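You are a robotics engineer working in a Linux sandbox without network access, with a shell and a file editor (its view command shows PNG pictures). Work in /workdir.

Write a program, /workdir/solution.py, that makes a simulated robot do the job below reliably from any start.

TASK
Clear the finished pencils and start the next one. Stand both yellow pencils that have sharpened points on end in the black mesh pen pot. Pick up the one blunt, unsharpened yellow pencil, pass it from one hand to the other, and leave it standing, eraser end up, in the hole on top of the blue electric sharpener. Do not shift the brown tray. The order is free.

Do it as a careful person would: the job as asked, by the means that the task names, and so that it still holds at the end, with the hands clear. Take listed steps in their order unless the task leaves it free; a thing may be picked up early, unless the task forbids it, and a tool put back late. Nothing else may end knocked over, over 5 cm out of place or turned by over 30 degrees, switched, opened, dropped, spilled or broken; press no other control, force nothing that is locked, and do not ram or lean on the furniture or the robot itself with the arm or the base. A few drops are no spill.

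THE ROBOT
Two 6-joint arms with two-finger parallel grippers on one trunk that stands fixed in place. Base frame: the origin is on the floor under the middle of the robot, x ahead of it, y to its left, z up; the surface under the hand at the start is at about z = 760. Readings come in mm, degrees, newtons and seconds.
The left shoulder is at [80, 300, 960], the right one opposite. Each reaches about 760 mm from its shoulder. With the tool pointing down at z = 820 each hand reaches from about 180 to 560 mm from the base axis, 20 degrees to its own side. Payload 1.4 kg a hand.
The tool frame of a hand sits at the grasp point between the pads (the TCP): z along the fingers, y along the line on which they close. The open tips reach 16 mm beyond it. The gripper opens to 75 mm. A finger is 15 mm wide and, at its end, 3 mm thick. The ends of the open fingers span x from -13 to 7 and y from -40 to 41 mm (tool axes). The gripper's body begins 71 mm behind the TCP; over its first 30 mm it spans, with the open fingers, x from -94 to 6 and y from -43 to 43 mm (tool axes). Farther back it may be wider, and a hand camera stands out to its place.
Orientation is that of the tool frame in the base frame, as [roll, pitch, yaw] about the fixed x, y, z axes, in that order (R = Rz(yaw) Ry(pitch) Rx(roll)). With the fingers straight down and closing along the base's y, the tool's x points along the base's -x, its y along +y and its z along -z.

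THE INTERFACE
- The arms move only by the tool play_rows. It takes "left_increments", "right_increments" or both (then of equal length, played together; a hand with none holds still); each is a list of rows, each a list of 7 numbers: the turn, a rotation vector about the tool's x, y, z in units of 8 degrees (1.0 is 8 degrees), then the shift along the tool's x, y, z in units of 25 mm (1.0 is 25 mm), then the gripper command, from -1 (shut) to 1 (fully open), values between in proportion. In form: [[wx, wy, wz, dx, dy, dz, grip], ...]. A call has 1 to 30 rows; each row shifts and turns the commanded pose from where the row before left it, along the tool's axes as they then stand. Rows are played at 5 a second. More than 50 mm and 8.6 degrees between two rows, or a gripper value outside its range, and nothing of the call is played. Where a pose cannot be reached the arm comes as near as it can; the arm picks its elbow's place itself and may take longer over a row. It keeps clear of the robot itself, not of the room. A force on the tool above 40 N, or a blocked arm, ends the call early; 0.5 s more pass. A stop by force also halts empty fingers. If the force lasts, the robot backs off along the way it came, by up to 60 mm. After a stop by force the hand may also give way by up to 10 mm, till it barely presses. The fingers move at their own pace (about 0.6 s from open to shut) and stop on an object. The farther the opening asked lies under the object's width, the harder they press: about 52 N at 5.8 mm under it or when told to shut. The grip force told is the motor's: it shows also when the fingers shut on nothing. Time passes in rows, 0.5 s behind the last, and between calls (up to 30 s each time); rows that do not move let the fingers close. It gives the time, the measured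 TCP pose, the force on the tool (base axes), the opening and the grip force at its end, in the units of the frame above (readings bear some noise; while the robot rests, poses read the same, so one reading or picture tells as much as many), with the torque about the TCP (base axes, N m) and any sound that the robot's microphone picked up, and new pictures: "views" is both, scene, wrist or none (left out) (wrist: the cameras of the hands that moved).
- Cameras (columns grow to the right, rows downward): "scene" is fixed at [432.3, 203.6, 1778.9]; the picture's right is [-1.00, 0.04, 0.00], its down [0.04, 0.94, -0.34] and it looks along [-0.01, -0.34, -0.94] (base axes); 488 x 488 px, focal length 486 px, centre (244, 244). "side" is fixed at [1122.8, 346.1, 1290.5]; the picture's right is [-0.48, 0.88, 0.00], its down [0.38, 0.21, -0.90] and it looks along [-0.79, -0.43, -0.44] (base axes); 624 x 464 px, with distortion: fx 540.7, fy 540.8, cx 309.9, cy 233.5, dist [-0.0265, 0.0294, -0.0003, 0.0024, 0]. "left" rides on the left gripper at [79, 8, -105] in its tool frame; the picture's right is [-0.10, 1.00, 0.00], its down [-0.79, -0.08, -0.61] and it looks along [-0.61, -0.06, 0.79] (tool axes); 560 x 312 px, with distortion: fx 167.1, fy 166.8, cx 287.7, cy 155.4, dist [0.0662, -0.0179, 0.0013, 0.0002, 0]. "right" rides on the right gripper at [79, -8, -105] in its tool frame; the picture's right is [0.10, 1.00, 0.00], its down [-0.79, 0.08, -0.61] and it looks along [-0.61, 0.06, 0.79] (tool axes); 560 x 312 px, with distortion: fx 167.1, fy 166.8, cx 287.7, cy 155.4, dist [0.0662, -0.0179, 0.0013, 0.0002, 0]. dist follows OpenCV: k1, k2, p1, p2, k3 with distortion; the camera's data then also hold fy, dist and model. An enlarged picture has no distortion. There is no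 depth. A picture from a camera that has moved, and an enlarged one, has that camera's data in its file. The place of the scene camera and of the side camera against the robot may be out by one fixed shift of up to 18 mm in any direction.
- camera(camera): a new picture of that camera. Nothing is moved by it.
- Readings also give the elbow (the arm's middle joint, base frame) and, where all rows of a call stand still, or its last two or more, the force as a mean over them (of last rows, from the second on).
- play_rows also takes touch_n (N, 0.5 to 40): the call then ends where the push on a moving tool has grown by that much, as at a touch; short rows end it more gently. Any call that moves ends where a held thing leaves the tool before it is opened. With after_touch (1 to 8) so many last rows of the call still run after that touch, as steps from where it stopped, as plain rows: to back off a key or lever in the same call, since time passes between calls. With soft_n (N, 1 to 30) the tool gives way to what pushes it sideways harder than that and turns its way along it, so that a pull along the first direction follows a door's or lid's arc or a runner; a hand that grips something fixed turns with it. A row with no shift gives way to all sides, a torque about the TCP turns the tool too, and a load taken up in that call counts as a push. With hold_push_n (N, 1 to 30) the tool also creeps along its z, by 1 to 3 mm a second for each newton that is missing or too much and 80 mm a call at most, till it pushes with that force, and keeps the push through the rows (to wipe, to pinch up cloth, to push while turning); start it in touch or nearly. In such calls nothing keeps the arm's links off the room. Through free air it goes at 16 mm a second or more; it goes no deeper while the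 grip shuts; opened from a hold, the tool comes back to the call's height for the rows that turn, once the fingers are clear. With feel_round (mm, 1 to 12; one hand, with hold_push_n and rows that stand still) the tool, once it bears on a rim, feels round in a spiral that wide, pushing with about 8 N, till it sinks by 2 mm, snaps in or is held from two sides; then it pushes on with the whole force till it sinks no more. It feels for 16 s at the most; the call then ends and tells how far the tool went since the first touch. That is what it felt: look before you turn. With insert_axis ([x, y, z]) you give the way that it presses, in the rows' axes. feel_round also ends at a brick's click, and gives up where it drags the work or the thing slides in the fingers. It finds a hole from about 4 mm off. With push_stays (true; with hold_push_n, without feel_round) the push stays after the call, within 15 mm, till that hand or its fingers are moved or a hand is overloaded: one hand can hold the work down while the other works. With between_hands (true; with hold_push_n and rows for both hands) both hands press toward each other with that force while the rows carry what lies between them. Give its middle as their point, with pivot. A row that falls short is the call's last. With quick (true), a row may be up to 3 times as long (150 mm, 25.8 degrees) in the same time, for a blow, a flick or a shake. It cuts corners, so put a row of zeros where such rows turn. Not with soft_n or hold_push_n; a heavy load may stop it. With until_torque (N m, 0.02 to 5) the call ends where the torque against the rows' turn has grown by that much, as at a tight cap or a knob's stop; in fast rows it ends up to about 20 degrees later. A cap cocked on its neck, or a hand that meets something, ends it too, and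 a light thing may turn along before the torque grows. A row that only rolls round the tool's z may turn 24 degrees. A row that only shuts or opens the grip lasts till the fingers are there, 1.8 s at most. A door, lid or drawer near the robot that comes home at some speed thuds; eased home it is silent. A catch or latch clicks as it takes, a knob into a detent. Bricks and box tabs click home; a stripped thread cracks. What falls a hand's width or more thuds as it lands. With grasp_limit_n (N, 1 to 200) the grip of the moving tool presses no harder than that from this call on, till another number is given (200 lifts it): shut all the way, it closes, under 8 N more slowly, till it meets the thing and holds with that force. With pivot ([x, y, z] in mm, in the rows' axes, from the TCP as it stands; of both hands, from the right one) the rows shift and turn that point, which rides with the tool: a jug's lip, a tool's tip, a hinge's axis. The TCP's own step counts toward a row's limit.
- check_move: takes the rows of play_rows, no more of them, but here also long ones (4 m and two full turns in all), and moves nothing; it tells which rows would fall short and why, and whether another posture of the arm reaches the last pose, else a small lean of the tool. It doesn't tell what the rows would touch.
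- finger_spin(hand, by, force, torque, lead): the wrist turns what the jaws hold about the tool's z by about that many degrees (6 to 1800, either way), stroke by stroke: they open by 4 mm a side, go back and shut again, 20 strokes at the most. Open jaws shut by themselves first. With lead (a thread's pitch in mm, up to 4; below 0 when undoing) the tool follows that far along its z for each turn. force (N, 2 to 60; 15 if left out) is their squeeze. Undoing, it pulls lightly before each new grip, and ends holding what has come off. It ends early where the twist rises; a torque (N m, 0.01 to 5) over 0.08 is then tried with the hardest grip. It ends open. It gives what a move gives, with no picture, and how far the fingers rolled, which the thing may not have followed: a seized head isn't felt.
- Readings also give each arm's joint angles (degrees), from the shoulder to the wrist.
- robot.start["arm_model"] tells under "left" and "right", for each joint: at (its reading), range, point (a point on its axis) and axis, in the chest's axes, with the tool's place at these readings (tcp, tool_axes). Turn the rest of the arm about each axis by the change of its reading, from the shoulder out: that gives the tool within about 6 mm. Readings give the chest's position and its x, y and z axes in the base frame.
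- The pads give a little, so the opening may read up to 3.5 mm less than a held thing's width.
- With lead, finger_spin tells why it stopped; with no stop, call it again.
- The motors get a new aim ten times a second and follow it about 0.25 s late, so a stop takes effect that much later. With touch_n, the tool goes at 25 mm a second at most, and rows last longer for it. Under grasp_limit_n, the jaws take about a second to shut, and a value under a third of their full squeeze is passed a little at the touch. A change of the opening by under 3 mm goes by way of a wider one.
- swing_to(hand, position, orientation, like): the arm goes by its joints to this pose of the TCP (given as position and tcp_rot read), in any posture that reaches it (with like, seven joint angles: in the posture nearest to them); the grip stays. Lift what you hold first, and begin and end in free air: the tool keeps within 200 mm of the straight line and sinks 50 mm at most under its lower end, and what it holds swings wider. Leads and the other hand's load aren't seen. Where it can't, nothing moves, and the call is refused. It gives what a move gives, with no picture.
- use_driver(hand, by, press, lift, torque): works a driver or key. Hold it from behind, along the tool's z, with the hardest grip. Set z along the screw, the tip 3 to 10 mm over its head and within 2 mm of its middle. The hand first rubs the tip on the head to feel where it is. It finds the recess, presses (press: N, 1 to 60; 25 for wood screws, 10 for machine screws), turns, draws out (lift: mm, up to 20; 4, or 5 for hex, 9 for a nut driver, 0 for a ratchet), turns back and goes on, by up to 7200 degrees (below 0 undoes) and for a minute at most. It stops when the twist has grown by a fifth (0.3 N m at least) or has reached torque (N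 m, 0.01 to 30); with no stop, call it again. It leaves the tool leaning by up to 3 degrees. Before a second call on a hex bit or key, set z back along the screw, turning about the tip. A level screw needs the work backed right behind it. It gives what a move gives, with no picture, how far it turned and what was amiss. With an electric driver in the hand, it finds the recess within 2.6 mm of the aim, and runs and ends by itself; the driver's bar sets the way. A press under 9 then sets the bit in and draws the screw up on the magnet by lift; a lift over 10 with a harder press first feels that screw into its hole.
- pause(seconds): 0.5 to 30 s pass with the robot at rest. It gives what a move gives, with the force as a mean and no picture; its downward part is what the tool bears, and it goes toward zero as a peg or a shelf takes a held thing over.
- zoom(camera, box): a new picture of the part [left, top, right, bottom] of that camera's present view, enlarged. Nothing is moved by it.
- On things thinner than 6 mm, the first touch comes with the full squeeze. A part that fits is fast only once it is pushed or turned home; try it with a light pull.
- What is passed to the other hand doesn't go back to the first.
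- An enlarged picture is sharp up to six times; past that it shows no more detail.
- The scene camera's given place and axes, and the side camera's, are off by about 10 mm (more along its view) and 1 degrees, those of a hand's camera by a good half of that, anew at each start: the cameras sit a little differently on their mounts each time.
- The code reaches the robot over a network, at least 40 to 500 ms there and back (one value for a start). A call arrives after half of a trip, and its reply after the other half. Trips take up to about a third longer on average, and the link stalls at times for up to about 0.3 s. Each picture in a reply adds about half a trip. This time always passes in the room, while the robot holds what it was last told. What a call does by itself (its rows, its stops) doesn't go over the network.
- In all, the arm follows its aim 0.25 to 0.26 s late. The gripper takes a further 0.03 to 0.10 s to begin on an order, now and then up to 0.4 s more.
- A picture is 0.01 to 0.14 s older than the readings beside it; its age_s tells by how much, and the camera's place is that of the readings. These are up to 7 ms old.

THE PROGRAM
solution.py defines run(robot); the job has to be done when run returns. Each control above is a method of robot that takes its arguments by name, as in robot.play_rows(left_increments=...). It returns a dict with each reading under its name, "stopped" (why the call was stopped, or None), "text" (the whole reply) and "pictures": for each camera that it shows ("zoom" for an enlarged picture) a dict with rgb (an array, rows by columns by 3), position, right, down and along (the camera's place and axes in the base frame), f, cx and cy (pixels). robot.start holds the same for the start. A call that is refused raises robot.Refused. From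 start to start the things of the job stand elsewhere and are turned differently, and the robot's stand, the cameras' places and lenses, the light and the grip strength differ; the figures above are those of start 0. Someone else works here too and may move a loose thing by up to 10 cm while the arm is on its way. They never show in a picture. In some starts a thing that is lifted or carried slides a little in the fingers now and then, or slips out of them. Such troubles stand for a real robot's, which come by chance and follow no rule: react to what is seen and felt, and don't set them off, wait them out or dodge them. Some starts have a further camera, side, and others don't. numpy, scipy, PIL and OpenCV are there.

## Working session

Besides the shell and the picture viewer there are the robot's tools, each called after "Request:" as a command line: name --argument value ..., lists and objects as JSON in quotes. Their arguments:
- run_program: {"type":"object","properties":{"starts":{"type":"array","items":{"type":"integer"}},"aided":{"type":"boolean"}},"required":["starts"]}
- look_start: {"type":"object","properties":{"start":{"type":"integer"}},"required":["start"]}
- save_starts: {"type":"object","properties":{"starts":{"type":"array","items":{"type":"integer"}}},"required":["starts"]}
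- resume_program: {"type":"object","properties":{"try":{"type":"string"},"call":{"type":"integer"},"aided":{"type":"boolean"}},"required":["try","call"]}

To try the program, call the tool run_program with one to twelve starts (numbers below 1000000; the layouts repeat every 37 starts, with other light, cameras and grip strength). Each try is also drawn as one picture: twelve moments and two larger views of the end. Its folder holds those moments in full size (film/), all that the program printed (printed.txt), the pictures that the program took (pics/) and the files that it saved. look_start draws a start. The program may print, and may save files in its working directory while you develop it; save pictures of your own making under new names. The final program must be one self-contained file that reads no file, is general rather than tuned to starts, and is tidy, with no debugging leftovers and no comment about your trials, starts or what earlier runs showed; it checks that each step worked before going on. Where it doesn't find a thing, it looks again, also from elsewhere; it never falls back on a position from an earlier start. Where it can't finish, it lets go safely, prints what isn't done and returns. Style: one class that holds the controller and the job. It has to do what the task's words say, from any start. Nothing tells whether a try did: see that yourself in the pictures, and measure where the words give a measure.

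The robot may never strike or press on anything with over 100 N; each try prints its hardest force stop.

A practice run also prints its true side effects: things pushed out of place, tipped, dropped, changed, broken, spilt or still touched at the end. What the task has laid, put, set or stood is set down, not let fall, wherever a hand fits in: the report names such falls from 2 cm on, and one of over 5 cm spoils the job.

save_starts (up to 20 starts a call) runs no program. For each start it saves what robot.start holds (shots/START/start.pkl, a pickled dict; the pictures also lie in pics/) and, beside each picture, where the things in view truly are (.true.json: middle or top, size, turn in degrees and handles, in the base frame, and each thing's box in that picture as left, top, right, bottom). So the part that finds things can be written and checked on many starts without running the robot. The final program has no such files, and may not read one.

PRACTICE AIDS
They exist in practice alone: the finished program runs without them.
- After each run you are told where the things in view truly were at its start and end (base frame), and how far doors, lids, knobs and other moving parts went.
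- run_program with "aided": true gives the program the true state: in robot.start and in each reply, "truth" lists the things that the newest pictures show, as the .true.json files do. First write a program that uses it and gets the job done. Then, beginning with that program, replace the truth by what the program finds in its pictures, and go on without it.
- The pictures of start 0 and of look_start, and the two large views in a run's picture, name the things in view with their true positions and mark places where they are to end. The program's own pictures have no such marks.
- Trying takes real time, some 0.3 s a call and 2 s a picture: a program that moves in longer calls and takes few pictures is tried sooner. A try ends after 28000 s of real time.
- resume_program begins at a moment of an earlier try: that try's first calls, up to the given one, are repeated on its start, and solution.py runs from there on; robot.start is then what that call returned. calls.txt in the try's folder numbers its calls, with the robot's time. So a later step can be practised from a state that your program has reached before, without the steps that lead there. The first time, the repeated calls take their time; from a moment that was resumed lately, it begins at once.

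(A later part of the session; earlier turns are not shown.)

Request:
run_program --starts '[144,148,113,114,115,116,117,118]'

```text
start 144: the program ran to its end; ended at 792 s after 392 calls; force stops 0; side effects: none; picture: runs/015_start144/film.png
truly, at the start (base frame, mm): sharpened pencil middle [522.0, -31.0, 764.0], turned 78.0 degrees; pen pot top [787.0, -45.0, 764.0], turned 53.0 degrees; sharpened pencil middle [634.0, -152.0, 820.0], turned -173.0 degrees; unsharpened pencil middle [644.0, -245.0, 821.0], turned 2.0 degrees; electric sharpener hole top [523.0, 191.0, 872.0], turned -96.0 degrees; steel ruler middle [503.0, -271.0, 780.0], turned -90.0 degrees; shavings bin middle [510.0, 203.0, 859.0], turned -96.0 degrees; electric pencil sharpener middle [523.0, 191.0, 840.0], turned -96.0 degrees; small barrel plug middle [514.0, 137.0, 781.0], turned -6.0 degrees; sharpener lead middle [598.0, 272.0, 771.0]; eraser middle [460.0, 490.0, 766.0], turned -65.0 degrees; hole punch lever middle [625.0, -338.0, 846.0], turned to -0.0 degrees (shut 0.0, open 16.0); pencil tray middle [635.0, -262.0, 802.0], turned -90.0 degrees; hole punch middle [635.0, -338.0, 807.0], turned -90.0 degrees; extension cord middle [584.0, 181.0, 710.0]; square work board middle [711.0, -301.0, 782.0], turned -89.0 degrees
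truly, at the end (base frame, mm): sharpened pencil middle [769.0, -52.0, 841.0], turned 21.0 degrees; pen pot top [787.0, -45.0, 764.0], turned 53.0 degrees; sharpened pencil middle [763.0, -33.0, 849.0], turned 176.0 degrees; unsharpened pencil middle [523.0, 191.0, 967.0], turned -124.0 degrees; electric sharpener hole top [523.0, 191.0, 872.0], turned -96.0 degrees; eraser middle [460.0, 490.0, 766.0], turned -65.0 degrees; notepad middle [560.0, 650.0, 764.0], turned -86.0 degrees; thick black cable middle [484.0, -681.0, 753.0]; hole punch lever middle [625.0, -338.0, 846.0], turned to -0.0 degrees (shut 0.0, open 16.0); shavings bin middle [510.0, 203.0, 859.0], turned -96.0 degrees; steel ruler middle [503.0, -271.0, 780.0], turned -90.0 degrees
truly, parts that move: hole punch lever turns from 0 (shut) to 16 (open) degrees: -0 at the start, -0 to -0 on the way, -0 at the end; sharpener rotor turns from 0 (shut) to 360 (open) degrees: -0 at the start, -0 to -0 on the way, -0 at the end
Done.
[c392 p118 t792 r1299]

start 148: the program ran to its end; ended at 549 s after 299 calls; force stops 0; side effects: none; picture: runs/015_start148/film.png
truly, at the start (base frame, mm): sharpened pencil middle [364.0, -19.0, 764.0], turned 146.0 degrees; pen pot top [728.0, -79.0, 764.0], turned 29.0 degrees; sharpened pencil middle [534.0, -202.0, 820.0], turned -173.0 degrees; unsharpened pencil middle [544.0, -295.0, 821.0], turned 2.0 degrees; electric sharpener hole top [423.0, 141.0, 872.0], turned -96.0 degrees; steel ruler middle [403.0, -321.0, 780.0], turned -90.0 degrees; shavings bin middle [410.0, 153.0, 859.0], turned -96.0 degrees; hole punch lever middle [525.0, -388.0, 846.0], turned to -0.0 degrees (shut 0.0, open 16.0); sharpener rotor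 middle [423.0, 141.0, 874.0], turned to -0.0 degrees (shut 0.0, open 360.0); pencil tray middle [535.0, -312.0, 802.0], turned -90.0 degrees; sharpener lead middle [498.0, 222.0, 771.0]; electric pencil sharpener middle [423.0, 141.0, 840.0], turned -96.0 degrees; hole punch middle [535.0, -388.0, 807.0], turned -90.0 degrees; eraser middle [360.0, 440.0, 766.0], turned -65.0 degrees; small barrel plug middle [414.0, 87.0, 781.0], turned -6.0 degrees; square work board middle [611.0, -351.0, 782.0], turned -89.0 degrees
truly, at the end (base frame, mm): sharpened pencil middle [744.0, -91.0, 841.0], turned 151.0 degrees; pen pot top [728.0, -79.0, 764.0], turned 29.0 degrees; sharpened pencil middle [753.0, -78.0, 846.0], turned 171.0 degrees; unsharpened pencil middle [423.0, 141.0, 967.0], turned 129.0 degrees; electric sharpener hole top [423.0, 141.0, 872.0], turned -96.0 degrees; hole punch lever middle [525.0, -388.0, 846.0], turned to -0.0 degrees (shut 0.0, open 16.0); eraser middle [360.0, 440.0, 766.0], turned -65.0 degrees; notepad middle [460.0, 600.0, 764.0], turned -86.0 degrees; steel ruler middle [403.0, -321.0, 780.0], turned -90.0 degrees; hole punch middle [535.0, -388.0, 807.0], turned -90.0 degrees; thick black cable middle [384.0, -731.0, 753.0]; pencil tray middle [535.0, -312.0, 802.0], turned -90.0 degrees; thick cable connector middle [584.0, -724.0, 788.0], turned 27.0 degrees
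truly, parts that move: hole punch lever turns from 0 (shut) to 16 (open) degrees: -0 at the start, -0 to -0 on the way, -0 at the end; sharpener rotor turns from 0 (shut) to 360 (open) degrees: -0 at the start, -0 to -0 on the way, -0 at the end; outlet switch turns from -9 (shut) to 9 (open) degrees: 9 at the start, 9 to 9 on the way, 9 at the end; clamp lever turns from -3 (shut) to 75 (open) degrees: -0.5 at the start, -0.5 to -0.5 on the way, -0.5 at the end
Done.
[c299 p99 t549 r928]

start 113: the program ran to its end; ended at 593 s after 308 calls; force stops 0; side effects: none; picture: runs/015_start113/film.png
truly, at the start (base frame, mm): sharpened pencil middle [471.0, -70.0, 764.0], turned 138.0 degrees; pen pot top [729.0, -23.0, 764.0], turned 48.0 degrees; sharpened pencil middle [534.0, -152.0, 820.0], turned -173.0 degrees; unsharpened pencil middle [544.0, -245.0, 821.0], turned 2.0 degrees; electric sharpener hole top [423.0, 191.0, 872.0], turned -96.0 degrees; shavings bin middle [410.0, 203.0, 859.0], turned -96.0 degrees; steel ruler middle [403.0, -271.0, 780.0], turned -90.0 degrees; sharpener rotor middle [423.0, 191.0, 874.0], turned to -0.0 degrees (shut 0.0, open 360.0); electric pencil sharpener middle [423.0, 191.0, 840.0], turned -96.0 degrees; hole punch lever middle [525.0, -338.0, 846.0], turned to -0.0 degrees (shut 0.0, open 16.0); sharpener lead middle [498.0, 272.0, 771.0]; pencil tray middle [535.0, -262.0, 802.0], turned -90.0 degrees; hole punch middle [535.0, -338.0, 807.0], turned -90.0 degrees; small barrel plug middle [414.0, 137.0, 781.0], turned -6.0 degrees; eraser middle [360.0, 490.0, 766.0], turned -65.0 degrees; extension cord middle [484.0, 181.0, 710.0]
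truly, at the end (base frame, mm): sharpened pencil middle [748.0, -33.0, 843.0], turned -36.0 degrees; pen pot top [729.0, -23.0, 764.0], turned 48.0 degrees; sharpened pencil middle [741.0, -41.0, 842.0], turned 148.0 degrees; unsharpened pencil middle [423.0, 191.0, 967.0], turned 155.0 degrees; electric sharpener hole top [423.0, 191.0, 872.0], turned -96.0 degrees; eraser middle [360.0, 490.0, 766.0], turned -65.0 degrees; hole punch lever middle [525.0, -338.0, 846.0], turned to -0.0 degrees (shut 0.0, open 16.0); notepad middle [460.0, 650.0, 764.0], turned -86.0 degrees; thick black cable middle [384.0, -681.0, 753.0]; hole punch middle [535.0, -338.0, 807.0], turned -90.0 degrees; shavings bin middle [410.0, 203.0, 859.0], turned -96.0 degrees; steel ruler middle [403.0, -271.0, 780.0], turned -90.0 degrees; thick cable connector middle [584.0, -674.0, 788.0], turned 27.0 degrees; marker pen middle [600.0, 450.0, 769.0], turned -10.0 degrees; sharpener lead middle [498.0, 272.0, 771.0]; electric pencil sharpener middle [423.0, 191.0, 840.0], turned -96.0 degrees
truly, parts that move: sharpener rotor turns from 0 (shut) to 360 (open) degrees: -0 at the start, -0 to -0 on the way, -0 at the end; hole punch lever turns from 0 (shut) to 16 (open) degrees: -0 at the start, -0 to -0 on the way, -0 at the end; clamp lever turns from -3 (shut) to 75 (open) degrees: -0.5 at the start, -0.5 to -0.5 on the way, -0.5 at the end
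Done.
[c308 p100 t593 r1004]

start 114: the program ran to its end; ended at 629 s after 309 calls; force stops 0; side effects: none; picture: runs/015_start114/film.png
truly, at the start (base frame, mm): sharpened pencil middle [514.0, -47.0, 764.0], turned -76.0 degrees; pen pot top [621.0, 1.0, 764.0], turned 1.0 degrees; sharpened pencil middle [584.0, -152.0, 820.0], turned -173.0 degrees; unsharpened pencil middle [594.0, -245.0, 821.0], turned 2.0 degrees; electric sharpener hole top [473.0, 191.0, 872.0], turned -96.0 degrees; steel ruler middle [453.0, -271.0, 780.0], turned -90.0 degrees; shavings bin middle [460.0, 203.0, 859.0], turned -96.0 degrees; sharpener rotor middle [473.0, 191.0, 874.0], turned to -0.0 degrees (shut 0.0, open 360.0); electric pencil sharpener middle [473.0, 191.0, 840.0], turned -96.0 degrees; hole punch lever middle [575.0, -338.0, 846.0], turned to -0.0 degrees (shut 0.0, open 16.0); sharpener lead middle [548.0, 272.0, 771.0]; small barrel plug middle [464.0, 137.0, 781.0], turned -6.0 degrees; pencil tray middle [585.0, -262.0, 802.0], turned -90.0 degrees; hole punch middle [585.0, -338.0, 807.0], turned -90.0 degrees; eraser middle [410.0, 490.0, 766.0], turned -65.0 degrees; extension cord middle [534.0, 181.0, 710.0]
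truly, at the end (base frame, mm): sharpened pencil middle [642.0, 2.0, 843.0], turned 0.0 degrees; pen pot top [621.0, 1.0, 764.0], turned 1.0 degrees; sharpened pencil middle [599.0, -1.0, 844.0], turned 165.0 degrees; unsharpened pencil middle [474.0, 191.0, 967.0], turned -179.0 degrees; electric sharpener hole top [473.0, 191.0, 872.0], turned -96.0 degrees; eraser middle [410.0, 490.0, 766.0], turned -65.0 degrees; thick black cable middle [434.0, -681.0, 753.0]; hole punch lever middle [575.0, -338.0, 846.0], turned to -0.0 degrees (shut 0.0, open 16.0); notepad middle [510.0, 650.0, 764.0], turned -86.0 degrees; steel ruler middle [453.0, -271.0, 780.0], turned -90.0 degrees; sharpener rotor middle [473.0, 191.0, 874.0], turned to 0.0 degrees (shut 0.0, open 360.0); shavings bin middle [460.0, 203.0, 859.0], turned -96.0 degrees; hole punch middle [585.0, -338.0, 807.0], turned -90.0 degrees
truly, parts that move: sharpener rotor turns from 0 (shut) to 360 (open) degrees: -0 at the start, -0 to -0 on the way, 0 at the end; hole punch lever turns from 0 (shut) to 16 (open) degrees: -0 at the start, -0 to -0 on the way, -0 at the end
Done.
[c309 p100 t629 r1030]

start 115: the program ran to its end; ended at 635 s after 315 calls; force stops 0; side effects: none; picture: runs/015_start115/film.png
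truly, at the start (base frame, mm): sharpened pencil middle [531.0, -93.0, 764.0], turned 79.0 degrees; pen pot top [745.0, -88.0, 764.0], turned 168.0 degrees; sharpened pencil middle [584.0, -202.0, 820.0], turned -173.0 degrees; unsharpened pencil middle [594.0, -295.0, 821.0], turned 2.0 degrees; electric sharpener hole top [473.0, 141.0, 872.0], turned -96.0 degrees; steel ruler middle [453.0, -321.0, 780.0], turned -90.0 degrees; shavings bin middle [460.0, 153.0, 859.0], turned -96.0 degrees; sharpener rotor middle [473.0, 141.0, 874.0], turned to -0.0 degrees (shut 0.0, open 360.0); eraser middle [410.0, 440.0, 766.0], turned -65.0 degrees; electric pencil sharpener middle [473.0, 141.0, 840.0], turned -96.0 degrees; hole punch lever middle [575.0, -388.0, 846.0], turned to -0.0 degrees (shut 0.0, open 16.0); sharpener lead middle [548.0, 222.0, 771.0]; pencil tray middle [585.0, -312.0, 802.0], turned -90.0 degrees; hole punch middle [585.0, -388.0, 807.0], turned -90.0 degrees; small barrel plug middle [464.0, 87.0, 781.0], turned -6.0 degrees; extension cord middle [534.0, 131.0, 710.0]
truly, at the end (base frame, mm): sharpened pencil middle [766.0, -94.0, 844.0], turned -2.0 degrees; pen pot top [745.0, -88.0, 764.0], turned 168.0 degrees; sharpened pencil middle [764.0, -84.0, 842.0], turned 179.0 degrees; unsharpened pencil middle [473.0, 141.0, 967.0], turned 175.0 degrees; electric sharpener hole top [473.0, 141.0, 872.0], turned -96.0 degrees; eraser middle [410.0, 440.0, 766.0], turned -65.0 degrees; hole punch lever middle [575.0, -388.0, 846.0], turned to -0.0 degrees (shut 0.0, open 16.0); notepad middle [510.0, 600.0, 764.0], turned -86.0 degrees; steel ruler middle [453.0, -321.0, 780.0], turned -90.0 degrees; thick black cable middle [434.0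, -731.0, 753.0]; hole punch middle [585.0, -388.0, 807.0], turned -90.0 degrees; pencil tray middle [585.0, -312.0, 802.0], turned -90.0 degrees
truly, parts that move: sharpener rotor turns from 0 (shut) to 360 (open) degrees: -0 at the start, -0 to -0 on the way, -0 at the end; hole punch lever turns from 0 (shut) to 16 (open) degrees: -0 at the start, -0 to -0 on the way, -0 at the end; clamp lever turns from -3 (shut) to 75 (open) degrees: -0.5 at the start, -0.5 to -0.5 on the way, -0.5 at the end
Done.
[c315 p100 t635 r1029]

start 116: the program ran to its end; ended at 482 s after 252 calls; force stops 0; side effects: none; picture: runs/015_start116/film.png
truly, at the start (base frame, mm): sharpened pencil middle [466.0, -80.0, 764.0], turned -1.0 degrees; pen pot top [596.0, 37.0, 764.0], turned -11.0 degrees; sharpened pencil middle [584.0, -152.0, 820.0], turned -173.0 degrees; unsharpened pencil middle [594.0, -245.0, 821.0], turned 2.0 degrees; electric sharpener hole top [473.0, 191.0, 872.0], turned -96.0 degrees; shavings bin middle [460.0, 203.0, 859.0], turned -96.0 degrees; steel ruler middle [453.0, -271.0, 780.0], turned -90.0 degrees; electric pencil sharpener middle [473.0, 191.0, 840.0], turned -96.0 degrees; hole punch lever middle [575.0, -338.0, 846.0], turned to -0.0 degrees (shut 0.0, open 16.0); sharpener lead middle [548.0, 272.0, 771.0]; small barrel plug middle [464.0, 137.0, 781.0], turned -6.0 degrees; pencil tray middle [585.0, -262.0, 802.0], turned -90.0 degrees; hole punch middle [585.0, -338.0, 807.0], turned -90.0 degrees; eraser middle [410.0, 490.0, 766.0], turned -65.0 degrees; extension cord middle [534.0, 181.0, 710.0]; square work board middle [661.0, -301.0, 782.0], turned -89.0 degrees
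truly, at the end (base frame, mm): sharpened pencil middle [617.0, 40.0, 844.0], turned 2.0 degrees; pen pot top [596.0, 37.0, 764.0], turned -11.0 degrees; sharpened pencil middle [583.0, 19.0, 844.0], turned -145.0 degrees; unsharpened pencil middle [473.0, 191.0, 967.0], turned 138.0 degrees; electric sharpener hole top [473.0, 191.0, 872.0], turned -96.0 degrees; eraser middle [410.0, 490.0, 766.0], turned -65.0 degrees; thick black cable middle [434.0, -681.0, 753.0]; hole punch lever middle [575.0, -338.0, 846.0], turned to -0.0 degrees (shut 0.0, open 16.0); notepad middle [510.0, 650.0, 764.0], turned -86.0 degrees; steel ruler middle [453.0, -271.0, 780.0], turned -90.0 degrees; hole punch middle [585.0, -338.0, 807.0], turned -90.0 degrees; shavings bin middle [460.0, 203.0, 859.0], turned -96.0 degrees
truly, parts that move: hole punch lever turns from 0 (shut) to 16 (open) degrees: -0 at the start, -0 to -0 on the way, -0 at the end; sharpener rotor turns from 0 (shut) to 360 (open) degrees: -0 at the start, -0 to -0 on the way, -0 at the end
Done.
[c252 p89 t482 r814]

start 117: the program ran to its end; ended at 542 s after 261 calls; force stops 0; side effects: none; picture: runs/015_start117/film.png
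truly, at the start (base frame, mm): sharpened pencil middle [419.0, -62.0, 764.0], turned -50.0 degrees; pen pot top [550.0, -24.0, 764.0], turned 3.0 degrees; sharpened pencil middle [534.0, -152.0, 820.0], turned -173.0 degrees; unsharpened pencil middle [544.0, -245.0, 821.0], turned 2.0 degrees; electric sharpener hole top [423.0, 191.0, 872.0], turned -96.0 degrees; shavings bin middle [410.0, 203.0, 859.0], turned -96.0 degrees; sharpener rotor middle [423.0, 191.0, 874.0], turned to -0.0 degrees (shut 0.0, open 360.0); steel ruler middle [403.0, -271.0, 780.0], turned -90.0 degrees; electric pencil sharpener middle [423.0, 191.0, 840.0], turned -96.0 degrees; hole punch lever middle [525.0, -338.0, 846.0], turned to -0.0 degrees (shut 0.0, open 16.0); sharpener lead middle [498.0, 272.0, 771.0]; pencil tray middle [535.0, -262.0, 802.0], turned -90.0 degrees; hole punch middle [535.0, -338.0, 807.0], turned -90.0 degrees; small barrel plug middle [414.0, 137.0, 781.0], turned -6.0 degrees; extension cord middle [484.0, 181.0, 710.0]; eraser middle [360.0, 490.0, 766.0], turned -65.0 degrees
truly, at the end (base frame, mm): sharpened pencil middle [570.0, -23.0, 841.0], turned -178.0 degrees; pen pot top [550.0, -24.0, 764.0], turned 3.0 degrees; sharpened pencil middle [528.0, -17.0, 844.0], turned 139.0 degrees; unsharpened pencil middle [423.0, 191.0, 967.0], turned 163.0 degrees; electric sharpener hole top [423.0, 191.0, 872.0], turned -96.0 degrees; eraser middle [360.0, 490.0, 766.0], turned -65.0 degrees; hole punch lever middle [525.0, -338.0, 846.0], turned to -0.0 degrees (shut 0.0, open 16.0); notepad middle [460.0, 650.0, 764.0], turned -86.0 degrees; thick black cable middle [384.0, -681.0, 753.0]; hole punch middle [535.0, -338.0, 807.0], turned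 -90.0 degrees; steel ruler middle [403.0, -271.0, 780.0], turned -90.0 degrees; thick cable connector middle [584.0, -674.0, 788.0], turned 27.0 degrees; shavings bin middle [410.0, 203.0, 859.0], turned -96.0 degrees; marker pen middle [600.0, 450.0, 769.0], turned -10.0 degrees; pencil tray middle [535.0, -262.0, 802.0], turned -90.0 degrees
truly, parts that move: sharpener rotor turns from 0 (shut) to 360 (open) degrees: -0 at the start, -0 to -0 on the way, -0 at the end; hole punch lever turns from 0 (shut) to 16 (open) degrees: -0 at the start, -0 to -0 on the way, -0 at the end
Done.
[c261 p90 t542 r926]

start 118: the program ran to its end; ended at 775 s after 379 calls; force stops 0; side effects: none; picture: runs/015_start118/film.png
truly, at the start (base frame, mm): sharpened pencil middle [491.0, -50.0, 764.0], turned 138.0 degrees; pen pot top [799.0, -80.0, 764.0], turned 2.0 degrees; sharpened pencil middle [634.0, -152.0, 820.0], turned -173.0 degrees; unsharpened pencil middle [644.0, -245.0, 821.0], turned 2.0 degrees; electric sharpener hole top [523.0, 191.0, 872.0], turned -96.0 degrees; steel ruler middle [503.0, -271.0, 780.0], turned -90.0 degrees; shavings bin middle [510.0, 203.0, 859.0], turned -96.0 degrees; sharpener rotor middle [523.0, 191.0, 874.0], turned to -0.0 degrees (shut 0.0, open 360.0); electric pencil sharpener middle [523.0, 191.0, 840.0], turned -96.0 degrees; small barrel plug middle [514.0, 137.0, 781.0], turned -6.0 degrees; sharpener lead middle [598.0, 272.0, 771.0]; hole punch lever middle [625.0, -338.0, 846.0], turned to -0.0 degrees (shut 0.0, open 16.0); eraser middle [460.0, 490.0, 766.0], turned -65.0 degrees; pencil tray middle [635.0, -262.0, 802.0], turned -90.0 degrees; hole punch middle [635.0, -338.0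, 807.0], turned -90.0 degrees; extension cord middle [584.0, 181.0, 710.0]
truly, at the end (base frame, mm): sharpened pencil middle [783.0, -65.0, 844.0], turned 150.0 degrees; pen pot top [799.0, -80.0, 764.0], turned 2.0 degrees; sharpened pencil middle [790.0, -100.0, 843.0], turned -99.0 degrees; unsharpened pencil middle [523.0, 191.0, 967.0], turned 155.0 degrees; electric sharpener hole top [523.0, 191.0, 872.0], turned -96.0 degrees; eraser middle [460.0, 490.0, 766.0], turned -65.0 degrees; thick black cable middle [484.0, -681.0, 753.0]; notepad middle [560.0, 650.0, 764.0], turned -86.0 degrees; hole punch lever middle [625.0, -337.0, 846.0], turned to -0.0 degrees (shut 0.0, open 16.0); steel ruler middle [503.0, -271.0, 780.0], turned -90.0 degrees
truly, parts that move: sharpener rotor turns from 0 (shut) to 360 (open) degrees: -0 at the start, -0 to -0 on the way, -0 at the end; hole punch lever turns from 0 (shut) to 16 (open) degrees: -0 at the start, -0 to -0 on the way, -0 at the end; clamp lever turns from -3 (shut) to 75 (open) degrees: -0.5 at the start, -0.5 to -0.5 on the way, -0.5 at the end
Trouble: the pencil is no longer where it was seen.
Trouble: the pencil is no longer where it was seen.
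Done.
[c379 p129 t775 r1263]
```

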